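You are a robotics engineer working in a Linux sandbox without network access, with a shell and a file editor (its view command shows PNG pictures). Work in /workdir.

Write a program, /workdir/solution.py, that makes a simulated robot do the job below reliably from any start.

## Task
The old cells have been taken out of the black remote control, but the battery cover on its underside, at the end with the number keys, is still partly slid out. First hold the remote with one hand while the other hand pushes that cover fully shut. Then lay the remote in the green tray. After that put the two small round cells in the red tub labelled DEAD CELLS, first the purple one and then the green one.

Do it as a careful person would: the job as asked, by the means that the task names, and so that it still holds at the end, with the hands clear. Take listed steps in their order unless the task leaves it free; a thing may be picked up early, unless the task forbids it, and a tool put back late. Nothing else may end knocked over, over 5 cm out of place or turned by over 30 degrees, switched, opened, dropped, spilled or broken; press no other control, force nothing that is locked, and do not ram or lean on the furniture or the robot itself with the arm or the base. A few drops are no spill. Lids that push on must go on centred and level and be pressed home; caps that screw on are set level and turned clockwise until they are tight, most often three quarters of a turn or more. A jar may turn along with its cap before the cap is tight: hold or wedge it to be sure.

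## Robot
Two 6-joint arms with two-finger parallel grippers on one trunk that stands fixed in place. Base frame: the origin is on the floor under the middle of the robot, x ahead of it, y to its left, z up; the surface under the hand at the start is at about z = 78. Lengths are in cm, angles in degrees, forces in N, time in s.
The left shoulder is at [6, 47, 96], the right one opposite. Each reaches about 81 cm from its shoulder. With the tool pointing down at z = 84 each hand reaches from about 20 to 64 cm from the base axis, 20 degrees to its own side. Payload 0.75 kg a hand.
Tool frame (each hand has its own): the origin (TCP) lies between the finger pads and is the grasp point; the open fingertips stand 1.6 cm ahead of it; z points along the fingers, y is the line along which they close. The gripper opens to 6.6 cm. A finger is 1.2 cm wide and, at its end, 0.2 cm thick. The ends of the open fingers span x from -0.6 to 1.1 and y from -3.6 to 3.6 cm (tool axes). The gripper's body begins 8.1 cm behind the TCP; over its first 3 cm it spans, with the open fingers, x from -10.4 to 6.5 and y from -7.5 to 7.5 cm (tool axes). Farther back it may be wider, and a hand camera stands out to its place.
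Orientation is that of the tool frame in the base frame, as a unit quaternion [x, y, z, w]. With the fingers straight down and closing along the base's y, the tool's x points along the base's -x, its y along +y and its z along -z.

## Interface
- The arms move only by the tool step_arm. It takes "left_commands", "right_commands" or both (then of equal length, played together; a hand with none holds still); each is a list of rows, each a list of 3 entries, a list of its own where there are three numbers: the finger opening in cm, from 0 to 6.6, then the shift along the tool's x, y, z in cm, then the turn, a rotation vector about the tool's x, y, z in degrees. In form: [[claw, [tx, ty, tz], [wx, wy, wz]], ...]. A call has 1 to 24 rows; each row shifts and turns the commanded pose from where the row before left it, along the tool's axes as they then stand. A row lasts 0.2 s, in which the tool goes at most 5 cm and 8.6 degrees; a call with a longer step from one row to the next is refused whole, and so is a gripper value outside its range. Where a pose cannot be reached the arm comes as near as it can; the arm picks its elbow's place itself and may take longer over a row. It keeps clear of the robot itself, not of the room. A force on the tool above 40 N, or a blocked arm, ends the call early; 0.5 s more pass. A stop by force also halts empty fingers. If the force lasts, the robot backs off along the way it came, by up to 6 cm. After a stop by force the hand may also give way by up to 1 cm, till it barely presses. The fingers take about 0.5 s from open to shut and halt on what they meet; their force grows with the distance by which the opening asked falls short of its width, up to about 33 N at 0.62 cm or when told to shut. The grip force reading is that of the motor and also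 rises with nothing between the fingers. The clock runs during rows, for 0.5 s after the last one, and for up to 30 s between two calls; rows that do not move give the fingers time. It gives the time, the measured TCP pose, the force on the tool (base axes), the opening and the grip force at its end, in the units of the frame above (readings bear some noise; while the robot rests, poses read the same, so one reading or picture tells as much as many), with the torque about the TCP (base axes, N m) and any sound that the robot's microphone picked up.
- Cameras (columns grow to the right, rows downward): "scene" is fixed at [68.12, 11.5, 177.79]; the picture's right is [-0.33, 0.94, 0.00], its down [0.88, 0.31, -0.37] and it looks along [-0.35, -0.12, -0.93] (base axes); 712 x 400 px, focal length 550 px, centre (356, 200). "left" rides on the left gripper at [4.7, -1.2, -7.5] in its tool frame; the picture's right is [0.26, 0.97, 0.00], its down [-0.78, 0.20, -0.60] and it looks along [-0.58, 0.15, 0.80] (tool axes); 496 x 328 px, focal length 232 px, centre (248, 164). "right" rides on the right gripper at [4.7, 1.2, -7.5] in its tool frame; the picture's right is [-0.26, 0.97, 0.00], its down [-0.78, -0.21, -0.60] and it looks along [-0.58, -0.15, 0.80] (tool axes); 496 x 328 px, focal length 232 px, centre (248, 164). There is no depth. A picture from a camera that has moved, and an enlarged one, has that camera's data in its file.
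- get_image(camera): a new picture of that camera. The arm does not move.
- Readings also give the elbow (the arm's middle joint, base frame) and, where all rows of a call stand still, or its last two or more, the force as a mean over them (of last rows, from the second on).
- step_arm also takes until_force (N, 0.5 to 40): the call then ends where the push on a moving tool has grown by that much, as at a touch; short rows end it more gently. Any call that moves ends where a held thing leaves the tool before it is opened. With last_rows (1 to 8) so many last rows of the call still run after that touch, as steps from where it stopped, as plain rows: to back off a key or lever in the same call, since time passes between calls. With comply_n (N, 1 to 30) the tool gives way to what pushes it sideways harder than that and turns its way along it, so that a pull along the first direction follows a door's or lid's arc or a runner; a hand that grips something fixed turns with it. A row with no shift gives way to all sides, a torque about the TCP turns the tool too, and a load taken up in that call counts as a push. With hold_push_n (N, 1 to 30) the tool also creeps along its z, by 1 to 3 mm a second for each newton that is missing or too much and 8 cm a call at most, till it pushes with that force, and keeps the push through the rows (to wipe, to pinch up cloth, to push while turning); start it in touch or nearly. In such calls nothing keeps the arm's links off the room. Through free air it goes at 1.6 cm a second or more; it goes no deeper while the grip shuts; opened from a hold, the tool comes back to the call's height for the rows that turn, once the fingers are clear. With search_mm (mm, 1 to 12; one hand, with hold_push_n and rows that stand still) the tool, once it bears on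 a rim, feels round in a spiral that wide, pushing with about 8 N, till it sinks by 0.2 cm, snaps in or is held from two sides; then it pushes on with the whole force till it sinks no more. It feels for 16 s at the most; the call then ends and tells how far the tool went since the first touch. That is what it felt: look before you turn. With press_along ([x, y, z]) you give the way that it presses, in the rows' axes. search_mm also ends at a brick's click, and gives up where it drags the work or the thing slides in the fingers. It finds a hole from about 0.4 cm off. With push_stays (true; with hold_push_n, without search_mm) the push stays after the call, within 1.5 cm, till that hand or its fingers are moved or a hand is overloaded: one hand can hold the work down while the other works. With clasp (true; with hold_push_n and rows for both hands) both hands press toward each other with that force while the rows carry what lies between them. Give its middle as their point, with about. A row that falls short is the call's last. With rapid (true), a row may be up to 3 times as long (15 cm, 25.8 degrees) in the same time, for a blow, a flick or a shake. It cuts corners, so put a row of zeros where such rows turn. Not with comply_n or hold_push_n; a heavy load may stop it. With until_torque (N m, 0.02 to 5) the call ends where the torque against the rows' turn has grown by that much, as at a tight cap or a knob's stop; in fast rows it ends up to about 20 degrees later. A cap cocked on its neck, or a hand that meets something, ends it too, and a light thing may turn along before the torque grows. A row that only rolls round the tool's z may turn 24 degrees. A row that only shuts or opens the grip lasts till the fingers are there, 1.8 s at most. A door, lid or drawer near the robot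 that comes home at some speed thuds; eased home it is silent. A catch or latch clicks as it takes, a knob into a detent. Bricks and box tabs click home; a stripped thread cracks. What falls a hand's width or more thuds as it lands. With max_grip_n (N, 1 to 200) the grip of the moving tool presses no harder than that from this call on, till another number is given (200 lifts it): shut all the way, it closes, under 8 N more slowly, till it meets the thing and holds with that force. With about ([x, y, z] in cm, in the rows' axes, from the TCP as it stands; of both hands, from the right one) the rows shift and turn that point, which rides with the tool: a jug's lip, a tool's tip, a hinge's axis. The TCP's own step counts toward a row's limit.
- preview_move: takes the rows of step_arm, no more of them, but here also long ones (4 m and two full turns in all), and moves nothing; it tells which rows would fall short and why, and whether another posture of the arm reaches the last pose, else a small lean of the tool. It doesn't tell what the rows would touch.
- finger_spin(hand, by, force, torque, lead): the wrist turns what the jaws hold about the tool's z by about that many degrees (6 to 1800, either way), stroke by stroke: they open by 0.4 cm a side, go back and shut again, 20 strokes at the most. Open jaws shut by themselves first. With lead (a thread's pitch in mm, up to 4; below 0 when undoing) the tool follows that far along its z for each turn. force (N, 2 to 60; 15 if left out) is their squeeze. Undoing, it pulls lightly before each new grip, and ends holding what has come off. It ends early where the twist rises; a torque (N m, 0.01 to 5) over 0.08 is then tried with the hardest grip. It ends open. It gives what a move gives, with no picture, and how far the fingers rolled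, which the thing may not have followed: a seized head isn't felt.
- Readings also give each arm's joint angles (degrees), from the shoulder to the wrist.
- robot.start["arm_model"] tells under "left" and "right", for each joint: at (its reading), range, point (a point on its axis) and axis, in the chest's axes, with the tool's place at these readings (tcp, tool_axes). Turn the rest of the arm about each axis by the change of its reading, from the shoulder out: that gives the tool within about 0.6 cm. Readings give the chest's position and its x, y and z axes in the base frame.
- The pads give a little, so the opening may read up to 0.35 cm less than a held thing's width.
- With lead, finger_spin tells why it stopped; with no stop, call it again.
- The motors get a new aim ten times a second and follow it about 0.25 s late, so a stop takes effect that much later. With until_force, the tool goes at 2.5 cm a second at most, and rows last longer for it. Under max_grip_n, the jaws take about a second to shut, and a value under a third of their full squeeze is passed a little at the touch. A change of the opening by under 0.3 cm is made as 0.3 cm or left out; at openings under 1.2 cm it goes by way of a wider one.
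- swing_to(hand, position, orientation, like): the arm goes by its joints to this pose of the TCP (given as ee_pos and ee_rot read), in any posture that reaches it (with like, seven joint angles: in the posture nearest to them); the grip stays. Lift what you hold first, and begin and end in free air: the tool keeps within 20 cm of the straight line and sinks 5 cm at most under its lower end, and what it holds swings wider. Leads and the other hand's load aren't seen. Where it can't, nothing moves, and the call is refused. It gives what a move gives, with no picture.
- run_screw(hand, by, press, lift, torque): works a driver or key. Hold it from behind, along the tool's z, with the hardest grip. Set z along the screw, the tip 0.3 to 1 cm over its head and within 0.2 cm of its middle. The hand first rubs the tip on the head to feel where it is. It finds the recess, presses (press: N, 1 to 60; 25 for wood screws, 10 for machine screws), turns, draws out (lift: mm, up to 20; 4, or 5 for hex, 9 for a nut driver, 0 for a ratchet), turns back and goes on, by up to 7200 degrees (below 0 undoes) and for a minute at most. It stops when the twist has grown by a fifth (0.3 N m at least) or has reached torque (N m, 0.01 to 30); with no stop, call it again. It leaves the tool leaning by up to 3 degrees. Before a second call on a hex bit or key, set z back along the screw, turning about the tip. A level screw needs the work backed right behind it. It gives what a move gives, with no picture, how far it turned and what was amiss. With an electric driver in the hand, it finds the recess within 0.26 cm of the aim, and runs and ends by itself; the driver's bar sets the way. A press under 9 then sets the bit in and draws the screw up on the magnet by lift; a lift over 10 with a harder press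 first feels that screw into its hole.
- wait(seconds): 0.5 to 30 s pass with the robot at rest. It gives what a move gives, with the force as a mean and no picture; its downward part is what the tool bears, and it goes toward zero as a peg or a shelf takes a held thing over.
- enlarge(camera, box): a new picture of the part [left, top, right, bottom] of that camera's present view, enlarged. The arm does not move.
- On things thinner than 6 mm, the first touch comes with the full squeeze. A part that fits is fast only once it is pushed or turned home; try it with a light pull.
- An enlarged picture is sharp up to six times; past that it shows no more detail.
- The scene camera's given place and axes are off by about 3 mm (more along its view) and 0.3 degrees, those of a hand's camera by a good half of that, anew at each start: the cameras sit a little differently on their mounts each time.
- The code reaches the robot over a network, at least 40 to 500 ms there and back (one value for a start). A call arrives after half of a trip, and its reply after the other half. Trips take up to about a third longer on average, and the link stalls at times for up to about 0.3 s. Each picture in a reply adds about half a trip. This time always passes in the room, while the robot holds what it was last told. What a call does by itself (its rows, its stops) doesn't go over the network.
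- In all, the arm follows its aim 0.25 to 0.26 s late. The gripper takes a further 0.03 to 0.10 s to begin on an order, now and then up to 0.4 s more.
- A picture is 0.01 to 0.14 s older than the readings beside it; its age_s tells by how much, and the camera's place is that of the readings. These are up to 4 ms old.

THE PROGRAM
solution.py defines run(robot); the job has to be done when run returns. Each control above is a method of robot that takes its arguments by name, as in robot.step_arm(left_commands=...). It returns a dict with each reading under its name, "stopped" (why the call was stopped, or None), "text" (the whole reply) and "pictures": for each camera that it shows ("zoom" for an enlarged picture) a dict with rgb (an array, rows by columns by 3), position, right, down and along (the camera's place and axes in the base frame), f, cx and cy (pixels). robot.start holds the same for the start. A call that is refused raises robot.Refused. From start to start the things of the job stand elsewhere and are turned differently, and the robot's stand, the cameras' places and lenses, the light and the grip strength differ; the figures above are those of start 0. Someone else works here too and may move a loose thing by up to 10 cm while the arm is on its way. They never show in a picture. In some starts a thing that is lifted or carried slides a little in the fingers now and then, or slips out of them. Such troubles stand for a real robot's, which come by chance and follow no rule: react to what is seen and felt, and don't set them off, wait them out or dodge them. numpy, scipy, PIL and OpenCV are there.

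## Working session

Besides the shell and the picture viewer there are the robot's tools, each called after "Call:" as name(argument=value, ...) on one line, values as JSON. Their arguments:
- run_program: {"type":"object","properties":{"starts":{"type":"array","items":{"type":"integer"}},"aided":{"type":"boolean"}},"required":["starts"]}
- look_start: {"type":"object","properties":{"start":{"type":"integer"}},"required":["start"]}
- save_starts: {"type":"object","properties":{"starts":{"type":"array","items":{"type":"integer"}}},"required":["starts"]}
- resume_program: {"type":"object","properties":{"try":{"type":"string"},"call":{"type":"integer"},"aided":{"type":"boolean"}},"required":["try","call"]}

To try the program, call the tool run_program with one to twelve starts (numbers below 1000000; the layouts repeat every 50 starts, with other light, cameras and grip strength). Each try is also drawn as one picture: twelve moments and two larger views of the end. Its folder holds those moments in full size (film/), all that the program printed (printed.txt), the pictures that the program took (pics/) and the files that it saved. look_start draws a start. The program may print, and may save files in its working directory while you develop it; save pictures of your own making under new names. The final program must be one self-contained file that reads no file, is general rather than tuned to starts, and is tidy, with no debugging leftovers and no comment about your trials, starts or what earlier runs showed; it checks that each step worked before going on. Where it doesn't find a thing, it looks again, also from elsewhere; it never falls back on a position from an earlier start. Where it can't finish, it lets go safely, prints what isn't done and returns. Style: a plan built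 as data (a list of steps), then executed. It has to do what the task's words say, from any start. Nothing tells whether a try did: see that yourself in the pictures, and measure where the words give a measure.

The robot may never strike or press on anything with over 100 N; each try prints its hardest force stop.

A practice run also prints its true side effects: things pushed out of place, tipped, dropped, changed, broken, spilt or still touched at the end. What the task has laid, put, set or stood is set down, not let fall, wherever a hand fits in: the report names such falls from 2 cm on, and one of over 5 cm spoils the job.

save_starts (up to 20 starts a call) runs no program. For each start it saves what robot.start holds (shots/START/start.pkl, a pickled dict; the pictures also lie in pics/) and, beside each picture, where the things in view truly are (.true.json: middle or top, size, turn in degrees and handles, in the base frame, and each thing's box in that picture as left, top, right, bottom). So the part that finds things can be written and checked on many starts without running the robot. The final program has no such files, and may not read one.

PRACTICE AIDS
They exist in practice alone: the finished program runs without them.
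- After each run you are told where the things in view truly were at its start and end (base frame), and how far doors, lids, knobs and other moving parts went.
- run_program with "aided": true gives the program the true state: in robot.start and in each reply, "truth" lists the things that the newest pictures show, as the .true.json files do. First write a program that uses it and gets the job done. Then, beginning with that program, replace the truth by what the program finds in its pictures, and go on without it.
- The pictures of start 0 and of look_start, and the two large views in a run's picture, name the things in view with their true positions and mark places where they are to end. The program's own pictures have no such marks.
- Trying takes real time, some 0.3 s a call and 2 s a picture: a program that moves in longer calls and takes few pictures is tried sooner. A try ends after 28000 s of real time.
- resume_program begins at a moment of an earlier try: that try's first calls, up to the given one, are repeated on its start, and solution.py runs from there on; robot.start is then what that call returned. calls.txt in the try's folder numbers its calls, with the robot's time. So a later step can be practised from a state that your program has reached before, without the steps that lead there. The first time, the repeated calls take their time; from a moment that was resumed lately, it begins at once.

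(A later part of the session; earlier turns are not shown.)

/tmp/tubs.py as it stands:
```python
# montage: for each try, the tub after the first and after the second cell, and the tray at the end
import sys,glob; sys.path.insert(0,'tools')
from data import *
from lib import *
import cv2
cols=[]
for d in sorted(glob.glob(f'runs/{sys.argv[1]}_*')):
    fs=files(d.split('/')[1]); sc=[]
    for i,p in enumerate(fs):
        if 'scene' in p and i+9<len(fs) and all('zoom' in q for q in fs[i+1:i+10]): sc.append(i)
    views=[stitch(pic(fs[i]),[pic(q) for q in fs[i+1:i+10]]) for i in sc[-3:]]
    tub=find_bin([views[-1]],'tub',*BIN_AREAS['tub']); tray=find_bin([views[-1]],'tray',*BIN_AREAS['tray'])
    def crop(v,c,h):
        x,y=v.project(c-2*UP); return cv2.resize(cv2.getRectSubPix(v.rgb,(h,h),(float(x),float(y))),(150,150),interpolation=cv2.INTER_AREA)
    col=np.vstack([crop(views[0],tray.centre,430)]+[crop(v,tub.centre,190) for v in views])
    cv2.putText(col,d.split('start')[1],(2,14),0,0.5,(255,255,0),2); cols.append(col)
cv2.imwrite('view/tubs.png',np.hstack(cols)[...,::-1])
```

View /workdir/view/tubs.png

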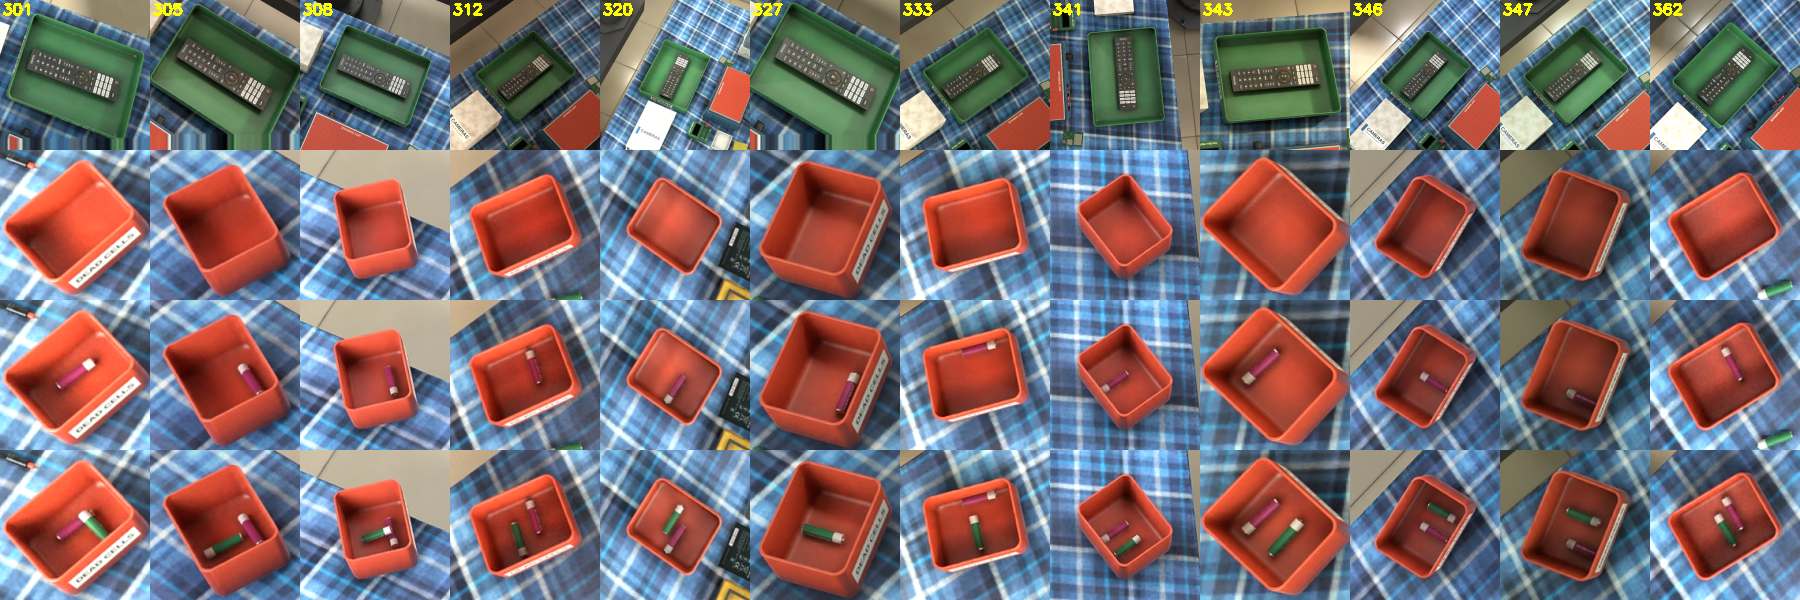

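Call:
run_program(starts=[1400,2302,3553,4104,5956,6207,7809,8160,9011,10463,11714,12865])

```text
start 1400: the program ran to its end; ended at 188 s after 134 calls; force stops 0; side effects: none; picture: runs/022_start1400/film.png
truly, at the start (base frame, cm): remote control middle [44.5, -0.5, 87.5], turned 0.0 degrees; remote battery cover middle [44.5, -9.3, 86.8], slid to 1.5 (shut 0.0, open 5.0); ready tray top [43.0, 29.0, 78.3], turned 0.0 degrees; triple-a cell middle [61.1, -16.2, 78.5], turned 45.0 degrees; dead cell tub middle [39.5, -29.5, 81.0], turned -166.0 degrees; triple-a cell middle [53.4, -30.0, 78.5], turned -95.0 degrees; remote power key middle [42.9, 8.9, 88.4], slid to -0.0 (shut 0.0, open 0.1); remote news key middle [43.0, 7.7, 88.4], slid to -0.0 (shut 0.0, open 0.1); remote series key middle [43.0, 6.7, 88.4], slid to -0.0 (shut 0.0, open 0.1); remote music key middle [43.0, 5.8, 88.4], slid to -0.0 (shut 0.0, open 0.1); remote weather key middle [43.0, 4.9, 88.4], slid to -0.0 (shut 0.0, open 0.1); remote sport key middle [44.5, 7.6, 88.4], slid to -0.0 (shut 0.0, open 0.1); remote kids key middle [44.5, 6.7, 88.4], slid to -0.0 (shut 0.0, open 0.1); remote radio key middle [44.5, 5.8, 88.4], slid to -0.0 (shut 0.0, open 0.1); remote input key middle [45.8, 8.8, 88.4], slid to -0.0 (shut 0.0, open 0.1); remote menu key middle [42.8, 2.7, 88.4], slid to -0.0 (shut 0.0, open 0.1)
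truly, at the end (base frame, cm): remote control middle [43.0, 29.2, 79.2], turned 0.0 degrees; ready tray top [43.0, 29.0, 78.3], turned 0.0 degrees; triple-a cell middle [39.0, -30.0, 78.9], turned 105.0 degrees; dead cell tub middle [39.5, -29.5, 81.0], turned -166.0 degrees; triple-a cell middle [42.3, -29.1, 78.9], turned -77.0 degrees; remote list key middle [41.3, 20.9, 80.1], slid to -0.0 (shut 0.0, open 0.1); remote number seven key middle [41.3, 22.0, 80.1], slid to -0.0 (shut 0.0, open 0.1); remote number four key middle [41.4, 23.1, 80.1], slid to -0.0 (shut 0.0, open 0.1); remote number one key middle [41.4, 24.3, 80.1], slid to -0.0 (shut 0.0, open 0.1); remote subtitle key middle [41.4, 25.5, 80.1], slid to -0.0 (shut 0.0, open 0.1); remote volume down key middle [41.4, 26.8, 80.1], slid to -0.0 (shut 0.0, open 0.1); remote volume up key middle [41.4, 28.1, 80.1], slid to -0.0 (shut 0.0, open 0.1); remote number zero key middle [42.9, 20.9, 80.1], slid to -0.0 (shut 0.0, open 0.1); remote back key middle [41.3, 29.7, 80.1], slid to -0.0 (shut 0.0, open 0.1); remote number eight key middle [42.9, 22.0, 80.1], slid to -0.0 (shut 0.0, open 0.1); remote number five key middle [43.0, 23.1, 80.1], slid to -0.0 (shut 0.0, open 0.1)
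truly, parts that move: remote battery cover slides from 0 (shut) to 50 (open) mm: 15 at the start, -0 to 15 on the way, -0 at the end; remote power key slides from 0 (shut) to 1 (open) mm: -0 at the start, -0 to -0 on the way, -0 at the end; remote news key slides from 0 (shut) to 1 (open) mm: -0 at the start, -0 to -0 on the way, -0 at the end; remote series key slides from 0 (shut) to 1 (open) mm: -0 at the start, -0 to -0 on the way, -0 at the end; remote music key slides from 0 (shut) to 1 (open) mm: -0 at the start, -0 to -0 on the way, -0 at the end; remote weather key slides from 0 (shut) to 1 (open) mm: -0 at the start, -0 to -0 on the way, -0 at the end; remote sport key slides from 0 (shut) to 1 (open) mm: -0 at the start, -0 to -0 on the way, -0 at the end; remote kids key slides from 0 (shut) to 1 (open) mm: -0 at the start, -0 to -0 on the way, -0 at the end
All done.

start 2302: the program ran to its end; ended at 187 s after 133 calls; force stops 0; side effects: none; picture: runs/022_start2302/film.png
truly, at the start (base frame, cm): remote control middle [44.5, 4.5, 87.5], turned 0.0 degrees; remote battery cover middle [44.5, -4.3, 86.8], slid to 1.5 (shut 0.0, open 5.0); ready tray top [43.0, 34.0, 78.3], turned 0.0 degrees; triple-a cell middle [65.3, -10.5, 78.5], turned 10.0 degrees; dead cell tub middle [35.4, -32.2, 81.0], turned -28.0 degrees; triple-a cell middle [48.9, -16.1, 78.5], turned -154.0 degrees; remote red key middle [42.8, 8.7, 88.4], slid to -0.0 (shut 0.0, open 0.1); remote weather key middle [43.0, 9.9, 88.4], slid to -0.0 (shut 0.0, open 0.1); remote music key middle [43.0, 10.8, 88.4], slid to -0.0 (shut 0.0, open 0.1); remote menu key middle [42.8, 7.7, 88.4], slid to -0.0 (shut 0.0, open 0.1); remote series key middle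 [43.0, 11.8, 88.4], slid to -0.0 (shut 0.0, open 0.1); remote news key middle [43.0, 12.7, 88.4], slid to -0.0 (shut 0.0, open 0.1); remote power key middle [42.9, 13.9, 88.4], slid to -0.0 (shut 0.0, open 0.1); remote green key middle [43.9, 8.7, 88.4], slid to -0.0 (shut 0.0, open 0.1); remote back key middle [42.8, 5.0, 88.4], slid to -0.0 (shut 0.0, open 0.1); remote left arrow key middle [43.6, 6.3, 88.4], slid to -0.0 (shut 0.0, open 0.1)
truly, at the end (base frame, cm): remote control middle [43.3, 34.1, 79.2], turned 0.0 degrees; ready tray top [43.0, 34.0, 78.3], turned 0.0 degrees; triple-a cell middle [35.3, -30.0, 78.9], turned 60.0 degrees; dead cell tub middle [35.1, -32.0, 81.0], turned -28.0 degrees; triple-a cell middle [36.8, -32.8, 78.9], turned -120.0 degrees; cameras box lid middle [44.5, 6.8, 86.6], turned to -0.0 degrees (shut 0.0, open 150.0); remote list key middle [41.8, 25.8, 80.1], slid to -0.0 (shut 0.0, open 0.1); remote number seven key middle [41.8, 26.9, 80.1], slid to -0.0 (shut 0.0, open 0.1); remote number four key middle [41.8, 28.0, 80.1], slid to -0.0 (shut 0.0, open 0.1); remote number one key middle [41.8, 29.2, 80.1], slid to -0.0 (shut 0.0, open 0.1); parts box middle [44.5, 6.9, 84.6], turned 0.0 degrees; remote subtitle key middle [41.7, 30.4, 80.1], slid to -0.0 (shut 0.0, open 0.1); remote number zero key middle [43.4, 25.8, 80.1], slid to -0.0 (shut 0.0, open 0.1); remote number eight key middle [43.4, 26.9, 80.1], slid to -0.0 (shut 0.0, open 0.1); remote volume down key middle [41.8, 31.7, 80.1], slid to -0.0 (shut 0.0, open 0.1); back glass box lid middle [44.5, 6.8, 82.5], turned to -0.0 degrees (shut 0.0, open 150.0)
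truly, parts that move: remote battery cover slides from 0 (shut) to 50 (open) mm: 15 at the start, -0 to 15 on the way, -0 at the end; remote red key slides from 0 (shut) to 1 (open) mm: -0 at the start, -0 to -0 on the way, -0 at the end; remote weather key slides from 0 (shut) to 1 (open) mm: -0 at the start, -0 to -0 on the way, -0 at the end; remote music key slides from 0 (shut) to 1 (open) mm: -0 at the start, -0 to -0 on the way, -0 at the end; remote menu key slides from 0 (shut) to 1 (open) mm: -0 at the start, -0 to -0 on the way, -0 at the end; remote series key slides from 0 (shut) to 1 (open) mm: -0 at the start, -0 to -0 on the way, -0 at the end; remote news key slides from 0 (shut) to 1 (open) mm: -0 at the start, -0 to -0 on the way, -0 at the end; remote power key slides from 0 (shut) to 1 (open) mm: -0 at the start, -0 to -0 on the way, -0 at the end
All done.

start 3553: the program ran to its end; ended at 185 s after 133 calls; force stops 0; side effects: none; picture: runs/022_start3553/film.png
truly, at the start (base frame, cm): remote control middle [39.5, -0.5, 87.5], turned 0.0 degrees; remote battery cover middle [39.5, -9.3, 86.8], slid to 1.5 (shut 0.0, open 5.0); ready tray top [38.0, 29.0, 78.3], turned 0.0 degrees; triple-a cell middle [62.1, -14.5, 78.5], turned -157.0 degrees; dead cell tub middle [35.9, -32.7, 81.0], turned 20.0 degrees; triple-a cell middle [46.2, -26.7, 78.5], turned -98.0 degrees; remote red key middle [37.8, 3.7, 88.4], slid to -0.0 (shut 0.0, open 0.1); remote music key middle [38.0, 5.8, 88.4], slid to -0.0 (shut 0.0, open 0.1); remote weather key middle [38.0, 4.9, 88.4], slid to -0.0 (shut 0.0, open 0.1); remote series key middle [38.0, 6.8, 88.4], slid to -0.0 (shut 0.0, open 0.1); remote menu key middle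 [37.8, 2.7, 88.4], slid to -0.0 (shut 0.0, open 0.1); remote news key middle [38.0, 7.7, 88.4], slid to -0.0 (shut 0.0, open 0.1); remote power key middle [37.9, 8.9, 88.4], slid to -0.0 (shut 0.0, open 0.1); remote green key middle [38.9, 3.7, 88.4], slid to -0.0 (shut 0.0, open 0.1); remote back key middle [37.8, 0.0, 88.4], slid to -0.0 (shut 0.0, open 0.1); remote left arrow key middle [38.6, 1.3, 88.4], slid to -0.0 (shut 0.0, open 0.1)
truly, at the end (base frame, cm): remote control middle [37.8, 29.1, 79.2], turned 0.0 degrees; ready tray top [38.0, 29.0, 78.3], turned 0.0 degrees; triple-a cell middle [34.4, -33.9, 78.9], turned 107.0 degrees; dead cell tub middle [35.9, -32.7, 81.0], turned 20.0 degrees; triple-a cell middle [36.8, -32.0, 78.9], turned -70.0 degrees; remote list key middle [36.3, 20.7, 80.1], slid to -0.0 (shut 0.0, open 0.1); remote number seven key middle [36.3, 21.8, 80.1], slid to -0.0 (shut 0.0, open 0.1); remote number four key middle [36.2, 23.0, 80.1], slid to -0.0 (shut 0.0, open 0.1); remote number one key middle [36.2, 24.1, 80.1], slid to -0.0 (shut 0.0, open 0.1); remote subtitle key middle [36.2, 25.3, 80.1], slid to -0.0 (shut 0.0, open 0.1); remote volume down key middle [36.3, 26.6, 80.1], slid to -0.0 (shut 0.0, open 0.1); remote volume up key middle [36.3, 28.0, 80.1], slid to -0.0 (shut 0.0, open 0.1); remote number zero key middle [37.9, 20.7, 80.1], slid to -0.0 (shut 0.0, open 0.1); remote number eight key middle [37.9, 21.8, 80.1], slid to -0.0 (shut 0.0, open 0.1); remote number five key middle [37.8, 23.0, 80.1], slid to -0.0 (shut 0.0, open 0.1); remote back key middle [36.1, 29.5, 80.1], slid to -0.0 (shut 0.0, open 0.1)
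truly, parts that move: remote battery cover slides from 0 (shut) to 50 (open) mm: 15 at the start, -0 to 15 on the way, -0 at the end; remote red key slides from 0 (shut) to 1 (open) mm: -0 at the start, -0 to -0 on the way, -0 at the end; remote music key slides from 0 (shut) to 1 (open) mm: -0 at the start, -0 to -0 on the way, -0 at the end; remote weather key slides from 0 (shut) to 1 (open) mm: -0 at the start, -0 to -0 on the way, -0 at the end; remote series key slides from 0 (shut) to 1 (open) mm: -0 at the start, -0 to -0 on the way, -0 at the end; remote menu key slides from 0 (shut) to 1 (open) mm: -0 at the start, -0 to -0 on the way, -0 at the end; remote news key slides from 0 (shut) to 1 (open) mm: -0 at the start, -0 to -0 on the way, -0 at the end; remote power key slides from 0 (shut) to 1 (open) mm: -0 at the start, -0 to -0 on the way, -0 at the end
All done.

start 4104: the program ran to its end; ended at 200 s after 133 calls; force stops 0; side effects: none; picture: runs/022_start4104/film.png
truly, at the start (base frame, cm): remote control middle [39.5, 4.5, 87.5], turned 0.0 degrees; remote battery cover middle [39.5, -4.3, 86.8], slid to 1.5 (shut 0.0, open 5.0); ready tray top [38.0, 34.0, 78.3], turned 0.0 degrees; triple-a cell middle [55.9, -11.6, 78.5], turned 33.0 degrees; dead cell tub middle [34.5, -19.7, 81.0], turned -73.0 degrees; triple-a cell middle [45.7, -19.8, 78.5], turned 11.0 degrees; remote menu key middle [37.8, 7.7, 88.4], slid to -0.0 (shut 0.0, open 0.1); remote weather key middle [38.0, 9.9, 88.4], slid to -0.0 (shut 0.0, open 0.1); remote music key middle [38.0, 10.8, 88.4], slid to -0.0 (shut 0.0, open 0.1); remote series key middle [38.0, 11.7, 88.4], slid to -0.0 (shut 0.0, open 0.1); remote back key middle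 [37.8, 5.0, 88.4], slid to -0.0 (shut 0.0, open 0.1); remote news key middle [38.0, 12.7, 88.4], slid to -0.0 (shut 0.0, open 0.1); remote left arrow key middle [38.6, 6.3, 88.4], slid to -0.0 (shut 0.0, open 0.1); remote power key middle [37.9, 13.9, 88.4], slid to -0.0 (shut 0.0, open 0.1); remote volume up key middle [37.9, 3.4, 88.4], slid to -0.0 (shut 0.0, open 0.1); remote guide key middle [39.5, 9.8, 88.4], slid to -0.0 (shut 0.0, open 0.1)
truly, at the end (base frame, cm): remote control middle [37.9, 33.9, 79.2], turned 0.0 degrees; ready tray top [38.0, 34.0, 78.3], turned 0.0 degrees; triple-a cell middle [34.8, -20.1, 78.9], turned 15.0 degrees; dead cell tub middle [34.6, -20.0, 81.0], turned -73.0 degrees; triple-a cell middle [33.4, -17.1, 78.9], turned 17.0 degrees; cameras box lid middle [39.6, 6.8, 86.6], turned to -0.0 degrees (shut 0.0, open 150.0); remote list key middle [36.2, 25.6, 80.1], slid to -0.0 (shut 0.0, open 0.1); remote number seven key middle [36.2, 26.7, 80.1], slid to -0.0 (shut 0.0, open 0.1); remote number four key middle [36.2, 27.9, 80.1], slid to -0.0 (shut 0.0, open 0.1); remote number one key middle [36.2, 29.0, 80.1], slid to -0.0 (shut 0.0, open 0.1); remote subtitle key middle [36.2, 30.2, 80.1], slid to -0.0 (shut 0.0, open 0.1); remote number zero key middle [37.8, 25.6, 80.1], slid to -0.0 (shut 0.0, open 0.1); remote number eight key middle [37.8, 26.7, 80.1], slid to -0.0 (shut 0.0, open 0.1); remote volume down key middle [36.3, 31.5, 80.1], slid to -0.0 (shut 0.0, open 0.1); remote number five key middle [37.8, 27.8, 80.1], slid to -0.0 (shut 0.0, open 0.1); parts box middle [39.6, 6.9, 84.6], turned 0.0 degrees
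truly, parts that move: remote battery cover slides from 0 (shut) to 50 (open) mm: 15 at the start, -0 to 15 on the way, -0 at the end; remote menu key slides from 0 (shut) to 1 (open) mm: -0 at the start, -0 to -0 on the way, -0 at the end; remote weather key slides from 0 (shut) to 1 (open) mm: -0 at the start, -0 to -0 on the way, -0 at the end; remote music key slides from 0 (shut) to 1 (open) mm: -0 at the start, -0 to -0 on the way, -0 at the end; remote series key slides from 0 (shut) to 1 (open) mm: -0 at the start, -0 to -0 on the way, -0 at the end; remote back key slides from 0 (shut) to 1 (open) mm: -0 at the start, -0 to -0 on the way, -0 at the end; remote news key slides from 0 (shut) to 1 (open) mm: -0 at the start, -0 to -0 on the way, -0 at the end; remote left arrow key slides from 0 (shut) to 1 (open) mm: -0 at the start, -0 to -0 on the way, -0 at the end
All done.

start 5956: the program ran to its end; ended at 254 s after 134 calls; force stops 0; side effects: none; picture: runs/022_start5956/film.png
truly, at the start (base frame, cm): remote control middle [39.5, -0.5, 87.5], turned 0.0 degrees; remote battery cover middle [39.5, -9.3, 86.8], slid to 1.5 (shut 0.0, open 5.0); ready tray top [38.0, 29.0, 78.3], turned 0.0 degrees; triple-a cell middle [63.0, -16.7, 78.5], turned -29.0 degrees; dead cell tub middle [40.5, -36.3, 81.0], turned 116.0 degrees; triple-a cell middle [45.1, -20.1, 78.5], turned -62.0 degrees; remote news key middle [38.0, 7.7, 88.4], slid to -0.0 (shut 0.0, open 0.1); remote series key middle [38.0, 6.8, 88.4], slid to -0.0 (shut 0.0, open 0.1); remote power key middle [37.9, 8.9, 88.4], slid to -0.0 (shut 0.0, open 0.1); remote music key middle [38.0, 5.8, 88.4], slid to -0.0 (shut 0.0, open 0.1); remote weather key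 middle [38.0, 4.9, 88.4], slid to -0.0 (shut 0.0, open 0.1); remote red key middle [37.8, 3.7, 88.4], slid to -0.0 (shut 0.0, open 0.1); remote sport key middle [39.5, 7.6, 88.4], slid to -0.0 (shut 0.0, open 0.1); remote kids key middle [39.5, 6.7, 88.4], slid to -0.0 (shut 0.0, open 0.1); remote radio key middle [39.5, 5.8, 88.4], slid to -0.0 (shut 0.0, open 0.1); remote guide key middle [39.5, 4.8, 88.4], slid to -0.0 (shut 0.0, open 0.1)
truly, at the end (base frame, cm): remote control middle [37.4, 28.9, 79.2], turned -1.0 degrees; ready tray top [38.0, 29.0, 78.3], turned 0.0 degrees; triple-a cell middle [42.1, -35.8, 78.9], turned 29.0 degrees; dead cell tub middle [40.5, -36.4, 81.0], turned 116.0 degrees; triple-a cell middle [39.3, -34.6, 78.9], turned -154.0 degrees; remote list key middle [35.7, 20.6, 80.1], slid to -0.0 (shut 0.0, open 0.1); remote number seven key middle [35.8, 21.7, 80.1], slid to -0.0 (shut 0.0, open 0.1); remote number four key middle [35.8, 22.9, 80.1], slid to -0.0 (shut 0.0, open 0.1); remote number one key middle [35.8, 24.0, 80.1], slid to -0.0 (shut 0.0, open 0.1); remote subtitle key middle [35.8, 25.2, 80.1], slid to -0.0 (shut 0.0, open 0.1); remote volume down key middle [35.9, 26.5, 80.1], slid to -0.0 (shut 0.0, open 0.1); remote number zero key middle [37.3, 20.6, 80.1], slid to -0.0 (shut 0.0, open 0.1); remote volume up key middle [35.9, 27.9, 80.1], slid to -0.0 (shut 0.0, open 0.1); remote number eight key middle [37.4, 21.7, 80.1], slid to -0.0 (shut 0.0, open 0.1); remote number five key middle [37.4, 22.8, 80.1], slid to -0.0 (shut 0.0, open 0.1); remote number two key middle [37.4, 24.0, 80.1], slid to -0.0 (shut 0.0, open 0.1)
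truly, parts that move: remote battery cover slides from 0 (shut) to 50 (open) mm: 15 at the start, -0 to 15 on the way, -0 at the end; remote news key slides from 0 (shut) to 1 (open) mm: -0 at the start, -0 to -0 on the way, -0 at the end; remote series key slides from 0 (shut) to 1 (open) mm: -0 at the start, -0 to -0 on the way, -0 at the end; remote power key slides from 0 (shut) to 1 (open) mm: -0 at the start, -0 to -0 on the way, -0 at the end; remote music key slides from 0 (shut) to 1 (open) mm: -0 at the start, -0 to -0 on the way, -0 at the end; remote weather key slides from 0 (shut) to 1 (open) mm: -0 at the start, -0 to -0 on the way, -0 at the end; remote red key slides from 0 (shut) to 1 (open) mm: -0 at the start, -0 to -0 on the way, -0 at the end; remote sport key slides from 0 (shut) to 1 (open) mm: -0 at the start, -0 to -0 on the way, -0 at the end
All done.

start 6207: the program ran to its end; ended at 189 s after 133 calls; force stops 0; side effects: none; picture: runs/022_start6207/film.png
truly, at the start (base frame, cm): remote control middle [39.5, 4.5, 87.5], turned 0.0 degrees; remote battery cover middle [39.5, -4.3, 86.8], slid to 1.5 (shut 0.0, open 5.0); ready tray top [38.0, 34.0, 78.3], turned 0.0 degrees; triple-a cell middle [54.9, -11.9, 78.5], turned 31.0 degrees; dead cell tub middle [34.0, -21.8, 81.0], turned 56.0 degrees; triple-a cell middle [45.4, -27.2, 78.5], turned 137.0 degrees; remote back key middle [37.8, 5.0, 88.4], slid to -0.0 (shut 0.0, open 0.1); remote menu key middle [37.8, 7.7, 88.4], slid to -0.0 (shut 0.0, open 0.1); remote volume up key middle [37.9, 3.4, 88.4], slid to -0.0 (shut 0.0, open 0.1); remote left arrow key middle [38.6, 6.3, 88.4], slid to -0.0 (shut 0.0, open 0.1); remote volume down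 key middle [37.9, 2.1, 88.4], slid to -0.0 (shut 0.0, open 0.1); remote weather key middle [38.0, 9.9, 88.4], slid to -0.0 (shut 0.0, open 0.1); remote music key middle [38.0, 10.8, 88.4], slid to -0.0 (shut 0.0, open 0.1); remote subtitle key middle [37.9, 0.8, 88.4], slid to -0.0 (shut 0.0, open 0.1); remote series key middle [38.0, 11.8, 88.4], slid to -0.0 (shut 0.0, open 0.1); remote ok key middle [39.7, 6.3, 88.4], slid to -0.0 (shut 0.0, open 0.1)
truly, at the end (base frame, cm): remote control middle [37.7, 34.1, 79.2], turned -1.0 degrees; ready tray top [38.0, 34.0, 78.3], turned 0.0 degrees; triple-a cell middle [34.2, -21.3, 78.9], turned -34.0 degrees; dead cell tub middle [34.0, -21.8, 81.0], turned 56.0 degrees; triple-a cell middle [32.5, -23.5, 78.9], turned 145.0 degrees; cameras box lid middle [39.5, 6.8, 86.6], turned to -0.0 degrees (shut 0.0, open 150.0); remote list key middle [36.0, 25.8, 80.1], slid to -0.0 (shut 0.0, open 0.1); remote number seven key middle [36.0, 26.9, 80.1], slid to -0.0 (shut 0.0, open 0.1); remote number four key middle [36.1, 28.0, 80.1], slid to -0.0 (shut 0.0, open 0.1); remote number one key middle [36.1, 29.2, 80.1], slid to -0.0 (shut 0.0, open 0.1); parts box middle [39.5, 6.9, 84.6], turned 0.0 degrees; remote number zero key middle [37.6, 25.8, 80.1], slid to -0.0 (shut 0.0, open 0.1); remote subtitle key middle [36.1, 30.4, 80.1], slid to -0.0 (shut 0.0, open 0.1); remote number eight key middle [37.6, 26.9, 80.1], slid to -0.0 (shut 0.0, open 0.1); remote number five key middle [37.7, 28.0, 80.1], slid to -0.0 (shut 0.0, open 0.1); remote volume down key middle [36.1, 31.7, 80.1], slid to -0.0 (shut 0.0, open 0.1)
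truly, parts that move: remote battery cover slides from 0 (shut) to 50 (open) mm: 15 at the start, -0 to 15 on the way, -0 at the end; remote back key slides from 0 (shut) to 1 (open) mm: -0 at the start, -0 to -0 on the way, -0 at the end; remote menu key slides from 0 (shut) to 1 (open) mm: -0 at the start, -0 to -0 on the way, -0 at the end; remote volume up key slides from 0 (shut) to 1 (open) mm: -0 at the start, -0 to -0 on the way, -0 at the end; remote left arrow key slides from 0 (shut) to 1 (open) mm: -0 at the start, -0 to -0 on the way, -0 at the end; remote volume down key slides from 0 (shut) to 1 (open) mm: -0 at the start, -0 to -0 on the way, -0 at the end; remote weather key slides from 0 (shut) to 1 (open) mm: -0 at the start, -0 to -0 on the way, -0 at the end; remote music key slides from 0 (shut) to 1 (open) mm: -0 at the start, -0 to -0 on the way, -0 at the end
All done.

start 7809: the program ran to its end; ended at 208 s after 135 calls; force stops 0; side effects: none; picture: runs/022_start7809/film.png
truly, at the start (base frame, cm): remote control middle [39.5, 9.5, 87.5], turned 0.0 degrees; remote battery cover middle [39.5, 0.7, 86.8], slid to 1.5 (shut 0.0, open 5.0); ready tray top [38.0, 39.0, 78.3], turned 0.0 degrees; triple-a cell middle [54.9, -4.1, 78.5], turned -22.0 degrees; dead cell tub middle [29.8, -19.3, 81.0], turned -174.0 degrees; triple-a cell middle [46.5, -10.5, 78.5], turned 158.0 degrees; remote list key middle [37.9, 1.1, 88.4], slid to -0.0 (shut 0.0, open 0.1); remote number seven key middle [37.9, 2.3, 88.4], slid to -0.0 (shut 0.0, open 0.1); remote number zero key middle [39.5, 1.1, 88.4], slid to -0.0 (shut 0.0, open 0.1); remote number four key middle [37.9, 3.4, 88.4], slid to -0.0 (shut 0.0, open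 0.1); remote number eight key middle [39.5, 2.3, 88.4], slid to -0.0 (shut 0.0, open 0.1); remote news key middle [38.0, 17.7, 88.4], slid to -0.0 (shut 0.0, open 0.1); remote last key middle [41.1, 1.1, 88.4], slid to -0.0 (shut 0.0, open 0.1); remote series key middle [38.0, 16.7, 88.4], slid to -0.0 (shut 0.0, open 0.1); remote music key middle [38.0, 15.8, 88.4], slid to -0.0 (shut 0.0, open 0.1); remote number one key middle [37.9, 4.5, 88.4], slid to -0.0 (shut 0.0, open 0.1)
truly, at the end (base frame, cm): remote control middle [38.2, 38.7, 79.2], turned 0.0 degrees; ready tray top [38.0, 39.0, 78.3], turned 0.0 degrees; triple-a cell middle [31.4, -20.5, 78.9], turned -84.0 degrees; dead cell tub middle [29.9, -19.3, 81.0], turned -174.0 degrees; triple-a cell middle [29.2, -18.6, 78.9], turned 94.0 degrees; cameras box lid middle [39.6, 11.8, 86.6], turned to -0.0 degrees (shut 0.0, open 150.0); parts box middle [39.6, 11.9, 84.6], turned 0.0 degrees; back glass box lid middle [39.5, 11.8, 82.5], turned to -0.0 degrees (shut 0.0, open 150.0); remote list key middle [36.6, 30.4, 80.1], slid to -0.0 (shut 0.0, open 0.1); remote number seven key middle [36.6, 31.5, 80.1], slid to -0.0 (shut 0.0, open 0.1); remote number four key middle [36.6, 32.7, 80.1], slid to -0.0 (shut 0.0, open 0.1); remote number zero key middle [38.2, 30.4, 80.1], slid to -0.0 (shut 0.0, open 0.1); remote number one key middle [36.6, 33.8, 80.1], slid to -0.0 (shut 0.0, open 0.1); remote number eight key middle [38.2, 31.5, 80.1], slid to -0.0 (shut 0.0, open 0.1); remote subtitle key middle [36.6, 35.0, 80.1], slid to -0.0 (shut 0.0, open 0.1); remote number five key middle [38.2, 32.6, 80.1], slid to -0.0 (shut 0.0, open 0.1)
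truly, parts that move: remote battery cover slides from 0 (shut) to 50 (open) mm: 15 at the start, -0 to 15 on the way, -0 at the end; remote list key slides from 0 (shut) to 1 (open) mm: -0 at the start, -0 to -0 on the way, -0 at the end; remote number seven key slides from 0 (shut) to 1 (open) mm: -0 at the start, -0 to -0 on the way, -0 at the end; remote number zero key slides from 0 (shut) to 1 (open) mm: -0 at the start, -0 to -0 on the way, -0 at the end; remote number four key slides from 0 (shut) to 1 (open) mm: -0 at the start, -0 to -0 on the way, -0 at the end; remote number eight key slides from 0 (shut) to 1 (open) mm: -0 at the start, -0 to -0 on the way, -0 at the end; remote news key slides from 0 (shut) to 1 (open) mm: -0 at the start, -0 to -0 on the way, -0 at the end; remote last key slides from 0 (shut) to 1 (open) mm: -0 at the start, -0 to -0 on the way, -0 at the end
All done.

start 8160: the program ran to its end; ended at 193 s after 136 calls; force stops 0; side effects: none; picture: runs/022_start8160/film.png
truly, at the start (base frame, cm): remote control middle [39.5, 4.5, 87.5], turned 0.0 degrees; remote battery cover middle [39.5, -4.3, 86.8], slid to 1.5 (shut 0.0, open 5.0); ready tray top [38.0, 34.0, 78.3], turned 0.0 degrees; triple-a cell middle [55.4, -11.4, 78.5], turned -88.0 degrees; dead cell tub middle [43.2, -43.6, 81.0], turned -125.0 degrees; triple-a cell middle [43.6, -14.3, 78.5], turned -2.0 degrees; remote number seven key middle [37.9, -2.7, 88.4], slid to -0.0 (shut 0.0, open 0.1); remote number four key middle [37.9, -1.6, 88.4], slid to -0.0 (shut 0.0, open 0.1); remote music key middle [38.0, 10.8, 88.4], slid to -0.0 (shut 0.0, open 0.1); remote series key middle [38.0, 11.8, 88.4], slid to -0.0 (shut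 0.0, open 0.1); remote red key middle [37.8, 8.7, 88.4], slid to -0.0 (shut 0.0, open 0.1); remote weather key middle [38.0, 9.9, 88.4], slid to -0.0 (shut 0.0, open 0.1); remote news key middle [38.0, 12.7, 88.4], slid to -0.0 (shut 0.0, open 0.1); remote number one key middle [37.9, -0.5, 88.4], slid to -0.0 (shut 0.0, open 0.1); remote menu key middle [37.8, 7.7, 88.4], slid to -0.0 (shut 0.0, open 0.1); remote green key middle [38.9, 8.7, 88.4], slid to -0.0 (shut 0.0, open 0.1)
truly, at the end (base frame, cm): remote control middle [37.8, 34.0, 79.2], turned 1.0 degrees; ready tray top [38.0, 34.0, 78.3], turned 0.0 degrees; triple-a cell middle [42.0, -45.0, 78.9], turned -33.0 degrees; dead cell tub middle [43.2, -43.6, 81.0], turned -125.0 degrees; triple-a cell middle [43.1, -42.4, 78.9], turned -35.0 degrees; cameras box lid middle [39.6, 6.8, 86.6], turned to -0.0 degrees (shut 0.0, open 150.0); remote list key middle [36.3, 25.7, 80.1], slid to -0.0 (shut 0.0, open 0.1); remote number seven key middle [36.3, 26.8, 80.1], slid to -0.0 (shut 0.0, open 0.1); remote number four key middle [36.3, 28.0, 80.1], slid to -0.0 (shut 0.0, open 0.1); remote number one key middle [36.3, 29.1, 80.1], slid to -0.0 (shut 0.0, open 0.1); remote subtitle key middle [36.3, 30.3, 80.1], slid to -0.0 (shut 0.0, open 0.1); remote number zero key middle [37.9, 25.7, 80.1], slid to -0.0 (shut 0.0, open 0.1); remote number eight key middle [37.9, 26.8, 80.1], slid to -0.0 (shut 0.0, open 0.1); remote volume down key middle [36.3, 31.6, 80.1], slid to -0.0 (shut 0.0, open 0.1); remote number five key middle [37.9, 28.0, 80.1], slid to -0.0 (shut 0.0, open 0.1); parts box middle [39.6, 6.9, 84.6], turned 0.0 degrees
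truly, parts that move: remote battery cover slides from 0 (shut) to 50 (open) mm: 15 at the start, -0 to 15 on the way, -0 at the end; remote number seven key slides from 0 (shut) to 1 (open) mm: -0 at the start, -0 to -0 on the way, -0 at the end; remote number four key slides from 0 (shut) to 1 (open) mm: -0 at the start, -0 to -0 on the way, -0 at the end; remote music key slides from 0 (shut) to 1 (open) mm: -0 at the start, -0 to -0 on the way, -0 at the end; remote series key slides from 0 (shut) to 1 (open) mm: -0 at the start, -0 to -0 on the way, -0 at the end; remote red key slides from 0 (shut) to 1 (open) mm: -0 at the start, -0 to -0 on the way, -0 at the end; remote weather key slides from 0 (shut) to 1 (open) mm: -0 at the start, -0 to -0 on the way, -0 at the end; remote news key slides from 0 (shut) to 1 (open) mm: -0 at the start, -0 to -0 on the way, -0 at the end
All done.

start 9011: the program ran to its end; ended at 199 s after 132 calls; force stops 0; side effects: none; picture: runs/022_start9011/film.png
truly, at the start (base frame, cm): remote control middle [39.5, 4.5, 87.5], turned 0.0 degrees; remote battery cover middle [39.5, -4.3, 86.8], slid to 1.5 (shut 0.0, open 5.0); ready tray top [38.0, 34.0, 78.3], turned 0.0 degrees; triple-a cell middle [60.2, -10.9, 78.5], turned -84.0 degrees; dead cell tub middle [34.4, -26.2, 81.0], turned -46.0 degrees; triple-a cell middle [44.3, -13.9, 78.5], turned 148.0 degrees; remote list key middle [37.9, -3.8, 88.4], slid to -0.0 (shut 0.0, open 0.1); remote number zero key middle [39.5, -3.8, 88.4], slid to -0.0 (shut 0.0, open 0.1); remote last key middle [41.1, -3.8, 88.4], slid to -0.0 (shut 0.0, open 0.1); remote menu key middle [37.8, 7.7, 88.4], slid to -0.0 (shut 0.0, open 0.1); remote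 back key middle [37.8, 5.0, 88.4], slid to -0.0 (shut 0.0, open 0.1); remote weather key middle [38.0, 9.9, 88.4], slid to -0.0 (shut 0.0, open 0.1); remote number seven key middle [37.9, -2.7, 88.4], slid to -0.0 (shut 0.0, open 0.1); remote music key middle [38.0, 10.8, 88.4], slid to -0.0 (shut 0.0, open 0.1); remote left arrow key middle [38.6, 6.3, 88.4], slid to -0.0 (shut 0.0, open 0.1); remote number eight key middle [39.5, -2.7, 88.4], slid to -0.0 (shut 0.0, open 0.1)
truly, at the end (base frame, cm): remote control middle [37.7, 34.1, 79.2], turned 0.0 degrees; ready tray top [38.0, 34.0, 78.3], turned 0.0 degrees; triple-a cell middle [33.1, -24.4, 78.9], turned -134.0 degrees; dead cell tub middle [34.4, -26.2, 81.0], turned -46.0 degrees; triple-a cell middle [35.1, -26.0, 78.9], turned -134.0 degrees; cameras box lid middle [39.5, 6.8, 86.6], turned to -0.0 degrees (shut 0.0, open 150.0); remote list key middle [36.1, 25.8, 80.1], slid to -0.0 (shut 0.0, open 0.1); remote number seven key middle [36.1, 26.9, 80.1], slid to -0.0 (shut 0.0, open 0.1); remote number four key middle [36.1, 28.1, 80.1], slid to -0.0 (shut 0.0, open 0.1); remote number one key middle [36.1, 29.2, 80.1], slid to -0.0 (shut 0.0, open 0.1); remote number zero key middle [37.7, 25.8, 80.1], slid to -0.0 (shut 0.0, open 0.1); remote subtitle key middle [36.1, 30.4, 80.1], slid to -0.0 (shut 0.0, open 0.1); parts box middle [39.5, 6.9, 84.6], turned 0.0 degrees; remote number eight key middle [37.7, 26.9, 80.1], slid to -0.0 (shut 0.0, open 0.1); remote volume down key middle [36.1, 31.7, 80.1], slid to -0.0 (shut 0.0, open 0.1); remote number five key middle [37.7, 28.1, 80.1], slid to -0.0 (shut 0.0, open 0.1)
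truly, parts that move: remote battery cover slides from 0 (shut) to 50 (open) mm: 15 at the start, -0 to 15 on the way, -0 at the end; remote list key slides from 0 (shut) to 1 (open) mm: -0 at the start, -0 to -0 on the way, -0 at the end; remote number zero key slides from 0 (shut) to 1 (open) mm: -0 at the start, -0 to -0 on the way, -0 at the end; remote last key slides from 0 (shut) to 1 (open) mm: -0 at the start, -0 to -0 on the way, -0 at the end; remote menu key slides from 0 (shut) to 1 (open) mm: -0 at the start, -0 to -0 on the way, -0 at the end; remote back key slides from 0 (shut) to 1 (open) mm: -0 at the start, -0 to -0 on the way, -0 at the end; remote weather key slides from 0 (shut) to 1 (open) mm: -0 at the start, -0 to -0 on the way, -0 at the end; remote number seven key slides from 0 (shut) to 1 (open) mm: -0 at the start, -0 to -0 on the way, -0 at the end
All done.

start 10463: the program ran to its end; ended at 304 s after 158 calls; force stops 0; side effects: none; picture: runs/022_start10463/film.png
truly, at the start (base frame, cm): remote control middle [44.5, 4.5, 87.5], turned 0.0 degrees; remote battery cover middle [44.5, -4.3, 86.8], slid to 1.5 (shut 0.0, open 5.0); ready tray top [43.0, 34.0, 78.3], turned 0.0 degrees; triple-a cell middle [60.0, -11.1, 78.5], turned -41.0 degrees; dead cell tub middle [47.6, -42.3, 81.0], turned 115.0 degrees; triple-a cell middle [50.3, -19.3, 78.5], turned -129.0 degrees; remote red key middle [42.8, 8.7, 88.4], slid to -0.0 (shut 0.0, open 0.1); remote music key middle [43.0, 10.8, 88.4], slid to -0.0 (shut 0.0, open 0.1); remote weather key middle [43.0, 9.9, 88.4], slid to -0.0 (shut 0.0, open 0.1); remote series key middle [43.0, 11.7, 88.4], slid to -0.0 (shut 0.0, open 0.1); remote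 news key middle [43.0, 12.7, 88.4], slid to -0.0 (shut 0.0, open 0.1); remote menu key middle [42.8, 7.7, 88.4], slid to -0.0 (shut 0.0, open 0.1); remote power key middle [42.9, 13.9, 88.4], slid to -0.0 (shut 0.0, open 0.1); remote green key middle [43.9, 8.7, 88.4], slid to -0.0 (shut 0.0, open 0.1); remote back key middle [42.8, 5.0, 88.4], slid to -0.0 (shut 0.0, open 0.1); remote left arrow key middle [43.6, 6.3, 88.4], slid to -0.0 (shut 0.0, open 0.1)
truly, at the end (base frame, cm): remote control middle [42.7, 34.1, 79.2], turned 0.0 degrees; ready tray top [43.0, 34.0, 78.3], turned 0.0 degrees; triple-a cell middle [46.7, -43.7, 78.9], turned -155.0 degrees; dead cell tub middle [47.5, -42.3, 81.0], turned 115.0 degrees; triple-a cell middle [47.2, -39.5, 78.9], turned -154.0 degrees; cameras box lid middle [44.4, 6.7, 86.6], turned to -0.0 degrees (shut 0.0, open 150.0); remote list key middle [41.0, 25.8, 80.1], slid to -0.0 (shut 0.0, open 0.1); remote number seven key middle [41.1, 26.9, 80.1], slid to -0.0 (shut 0.0, open 0.1); remote number four key middle [41.1, 28.0, 80.1], slid to -0.0 (shut 0.0, open 0.1); remote number one key middle [41.1, 29.2, 80.1], slid to -0.0 (shut 0.0, open 0.1); remote subtitle key middle [41.1, 30.4, 80.1], slid to -0.0 (shut 0.0, open 0.1); remote number zero key middle [42.6, 25.8, 80.1], slid to -0.0 (shut 0.0, open 0.1); remote volume down key middle [41.1, 31.7, 80.1], slid to -0.0 (shut 0.0, open 0.1); remote number eight key middle [42.7, 26.9, 80.1], slid to -0.0 (shut 0.0, open 0.1); remote number five key middle [42.7, 28.0, 80.1], slid to -0.0 (shut 0.0, open 0.1); parts box middle [44.4, 6.8, 84.6], turned 0.0 degrees
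truly, parts that move: remote battery cover slides from 0 (shut) to 50 (open) mm: 15 at the start, -0 to 15 on the way, 0 at the end; remote red key slides from 0 (shut) to 1 (open) mm: -0 at the start, -0 to -0 on the way, -0 at the end; remote music key slides from 0 (shut) to 1 (open) mm: -0 at the start, -0 to -0 on the way, -0 at the end; remote weather key slides from 0 (shut) to 1 (open) mm: -0 at the start, -0 to -0 on the way, -0 at the end; remote series key slides from 0 (shut) to 1 (open) mm: -0 at the start, -0 to -0 on the way, -0 at the end; remote news key slides from 0 (shut) to 1 (open) mm: -0 at the start, -0 to -0 on the way, -0 at the end; remote menu key slides from 0 (shut) to 1 (open) mm: -0 at the start, -0 to -0 on the way, -0 at the end; remote power key slides from 0 (shut) to 1 (open) mm: -0 at the start, -0 to -0 on the way, -0 at the end
While trying to lay the remote in the green tray: stopped in row 4 (left hand): the held thing left the tool; the commanded pose is now the measured one
All done.

start 11714: the program ran to its end; ended at 234 s after 135 calls; force stops 0; side effects: none; picture: runs/022_start11714/film.png
truly, at the start (base frame, cm): remote control middle [39.5, -0.5, 87.5], turned 0.0 degrees; remote battery cover middle [39.5, -9.3, 86.8], slid to 1.5 (shut 0.0, open 5.0); ready tray top [38.0, 29.0, 78.3], turned 0.0 degrees; triple-a cell middle [65.6, -18.2, 78.5], turned 87.0 degrees; dead cell tub middle [30.3, -31.9, 81.0], turned 167.0 degrees; triple-a cell middle [44.4, -20.7, 78.5], turned 78.0 degrees; remote list key middle [37.9, -8.8, 88.4], slid to -0.0 (shut 0.0, open 0.1); remote number zero key middle [39.5, -8.8, 88.4], slid to -0.0 (shut 0.0, open 0.1); remote last key middle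 [41.1, -8.8, 88.4], slid to -0.0 (shut 0.0, open 0.1); remote number seven key middle [37.9, -7.7, 88.4], slid to -0.0 (shut 0.0, open 0.1); remote number eight key middle [39.5, -7.7, 88.4], slid to -0.0 (shut 0.0, open 0.1); remote number nine key middle [41.1, -7.7, 88.4], slid to -0.0 (shut 0.0, open 0.1); remote number four key middle [37.9, -6.6, 88.4], slid to -0.0 (shut 0.0, open 0.1); remote number five key middle [39.5, -6.6, 88.4], slid to -0.0 (shut 0.0, open 0.1); remote number six key middle [41.1, -6.6, 88.4], slid to -0.0 (shut 0.0, open 0.1); remote number one key middle [37.9, -5.5, 88.4], slid to -0.0 (shut 0.0, open 0.1)
truly, at the end (base frame, cm): remote control middle [38.0, 28.9, 79.2], turned 0.0 degrees; ready tray top [38.0, 29.0, 78.3], turned 0.0 degrees; triple-a cell middle [32.9, -30.7, 78.9], turned 79.0 degrees; dead cell tub middle [30.3, -31.9, 81.0], turned 167.0 degrees; triple-a cell middle [29.9, -31.8, 78.9], turned 75.0 degrees; remote list key middle [36.4, 20.5, 80.1], slid to -0.0 (shut 0.0, open 0.1); remote number seven key middle [36.4, 21.7, 80.1], slid to -0.0 (shut 0.0, open 0.1); remote number four key middle [36.4, 22.8, 80.1], slid to -0.0 (shut 0.0, open 0.1); remote number one key middle [36.4, 23.9, 80.1], slid to -0.0 (shut 0.0, open 0.1); remote subtitle key middle [36.4, 25.1, 80.1], slid to -0.0 (shut 0.0, open 0.1); remote volume down key middle [36.4, 26.5, 80.1], slid to -0.0 (shut 0.0, open 0.1); remote volume up key middle [36.4, 27.8, 80.1], slid to -0.0 (shut 0.0, open 0.1); remote number zero key middle [38.0, 20.5, 80.1], slid to -0.0 (shut 0.0, open 0.1); remote number eight key middle [38.0, 21.7, 80.1], slid to -0.0 (shut 0.0, open 0.1); remote number five key middle [38.0, 22.8, 80.1], slid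 to -0.0 (shut 0.0, open 0.1); remote back key middle [36.3, 29.4, 80.1], slid to -0.0 (shut 0.0, open 0.1)
truly, parts that move: remote battery cover slides from 0 (shut) to 50 (open) mm: 15 at the start, -0 to 15 on the way, -0 at the end; remote list key slides from 0 (shut) to 1 (open) mm: -0 at the start, -0 to -0 on the way, -0 at the end; remote number zero key slides from 0 (shut) to 1 (open) mm: -0 at the start, -0 to -0 on the way, -0 at the end; remote last key slides from 0 (shut) to 1 (open) mm: -0 at the start, -0 to -0 on the way, -0 at the end; remote number seven key slides from 0 (shut) to 1 (open) mm: -0 at the start, -0 to -0 on the way, -0 at the end; remote number eight key slides from 0 (shut) to 1 (open) mm: -0 at the start, -0 to -0 on the way, -0 at the end; remote number nine key slides from 0 (shut) to 1 (open) mm: -0 at the start, -0 to -0 on the way, -0 at the end; remote number four key slides from 0 (shut) to 1 (open) mm: -0 at the start, -0 to -0 on the way, -0 at the end
All done.

start 12865: the program ran to its end; ended at 242 s after 135 calls; force stops 0; side effects: none; picture: runs/022_start12865/film.png
truly, at the start (base frame, cm): remote control middle [39.5, 4.5, 87.5], turned 0.0 degrees; remote battery cover middle [39.5, -4.3, 86.8], slid to 1.5 (shut 0.0, open 5.0); ready tray top [38.0, 34.0, 78.3], turned 0.0 degrees; triple-a cell middle [63.1, -13.6, 78.5], turned 55.0 degrees; dead cell tub middle [43.1, -32.1, 81.0], turned -111.0 degrees; triple-a cell middle [44.9, -15.9, 78.5], turned 103.0 degrees; remote red key middle [37.8, 8.7, 88.4], slid to -0.0 (shut 0.0, open 0.1); remote menu key middle [37.8, 7.7, 88.4], slid to -0.0 (shut 0.0, open 0.1); remote weather key middle [38.0, 9.9, 88.4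], slid to -0.0 (shut 0.0, open 0.1); remote music key middle [38.0, 10.8, 88.4], slid to -0.0 (shut 0.0, open 0.1); remote green key middle [38.9, 8.7, 88.4], slid to -0.0 (shut 0.0, open 0.1); remote left arrow key middle [38.6, 6.3, 88.4], slid to -0.0 (shut 0.0, open 0.1); remote back key middle [37.8, 5.0, 88.4], slid to -0.0 (shut 0.0, open 0.1); remote series key middle [38.0, 11.8, 88.4], slid to -0.0 (shut 0.0, open 0.1); remote guide key middle [39.5, 9.8, 88.4], slid to -0.0 (shut 0.0, open 0.1); remote up arrow key middle [39.7, 7.4, 88.4], slid to -0.0 (shut 0.0, open 0.1)
truly, at the end (base frame, cm): remote control middle [38.1, 33.9, 79.2], turned 0.0 degrees; ready tray top [38.0, 34.0, 78.3], turned 0.0 degrees; triple-a cell middle [41.6, -32.4, 78.9], turned 156.0 degrees; dead cell tub middle [43.1, -32.1, 81.0], turned -111.0 degrees; triple-a cell middle [44.3, -30.2, 78.9], turned 160.0 degrees; cameras box lid middle [39.6, 6.8, 86.6], turned to -0.0 degrees (shut 0.0, open 150.0); remote list key middle [36.5, 25.5, 80.1], slid to -0.0 (shut 0.0, open 0.1); remote number seven key middle [36.5, 26.7, 80.1], slid to -0.0 (shut 0.0, open 0.1); remote number four key middle [36.5, 27.8, 80.1], slid to -0.0 (shut 0.0, open 0.1); remote number one key middle [36.5, 28.9, 80.1], slid to -0.0 (shut 0.0, open 0.1); remote subtitle key middle [36.5, 30.1, 80.1], slid to -0.0 (shut 0.0, open 0.1); remote number zero key middle [38.1, 25.5, 80.1], slid to -0.0 (shut 0.0, open 0.1); parts box middle [39.6, 6.9, 84.6], turned 0.0 degrees; remote number eight key middle [38.1, 26.7, 80.1], slid to -0.0 (shut 0.0, open 0.1); remote volume down key middle [36.5, 31.5, 80.1], slid to -0.0 (shut 0.0, open 0.1); remote number five key middle [38.1, 27.8, 80.1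], slid to -0.0 (shut 0.0, open 0.1)
truly, parts that move: remote battery cover slides from 0 (shut) to 50 (open) mm: 15 at the start, -0 to 15 on the way, -0 at the end; remote red key slides from 0 (shut) to 1 (open) mm: -0 at the start, -0 to -0 on the way, -0 at the end; remote menu key slides from 0 (shut) to 1 (open) mm: -0 at the start, -0 to -0 on the way, -0 at the end; remote weather key slides from 0 (shut) to 1 (open) mm: -0 at the start, -0 to -0 on the way, -0 at the end; remote music key slides from 0 (shut) to 1 (open) mm: -0 at the start, -0 to -0 on the way, -0 at the end; remote green key slides from 0 (shut) to 1 (open) mm: -0 at the start, -0 to -0 on the way, -0 at the end; remote left arrow key slides from 0 (shut) to 1 (open) mm: -0 at the start, -0 to -0 on the way, -0 at the end; remote back key slides from 0 (shut) to 1 (open) mm: -0 at the start, -0 to -0 on the way, -0 at the end
All done.
```

```bash
cd /workdir && python3 /tmp/tubs.py 022 && sed -n 40,75p runs/022_start10463/calls.txt | cut -c1-150; md5sum solution.py runs/022_start10463/solution.py
```

```text
40 81.7 s step_arm
41 82.2 s get_image
42 85.5 s step_arm
43 87.3 s step_arm
44 91.3 s step_arm
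45 91.8 s get_image
46 92.6 s enlarge
47 93.3 s enlarge
48 94.0 s enlarge
49 94.7 s enlarge
50 95.4 s enlarge
51 96.1 s enlarge
52 96.8 s enlarge
53 97.5 s enlarge
54 98.2 s enlarge
55 107.8 s step_arm
56 108.2 s get_image
57 110.9 s step_arm
58 111.3 s get_image
59 114.0 s step_arm
60 114.5 s get_image
61 117.6 s step_arm
62 118.1 s get_image
63 122.0 s step_arm
64 122.6 s get_image
65 125.2 s step_arm
66 130.9 s step_arm
67 132.8 s step_arm
68 133.3 s get_image
69 134.5 s get_image
70 137.3 s step_arm
71 137.7 s get_image
72 138.7 s get_image
73 141.9 s step_arm
74 143.9 s step_arm
75 146.8 s step_arm
c81da0d131fb71a59d02783314a69fa1  solution.py
c81da0d131fb71a59d02783314a69fa1  runs/022_start10463/solution.py
```

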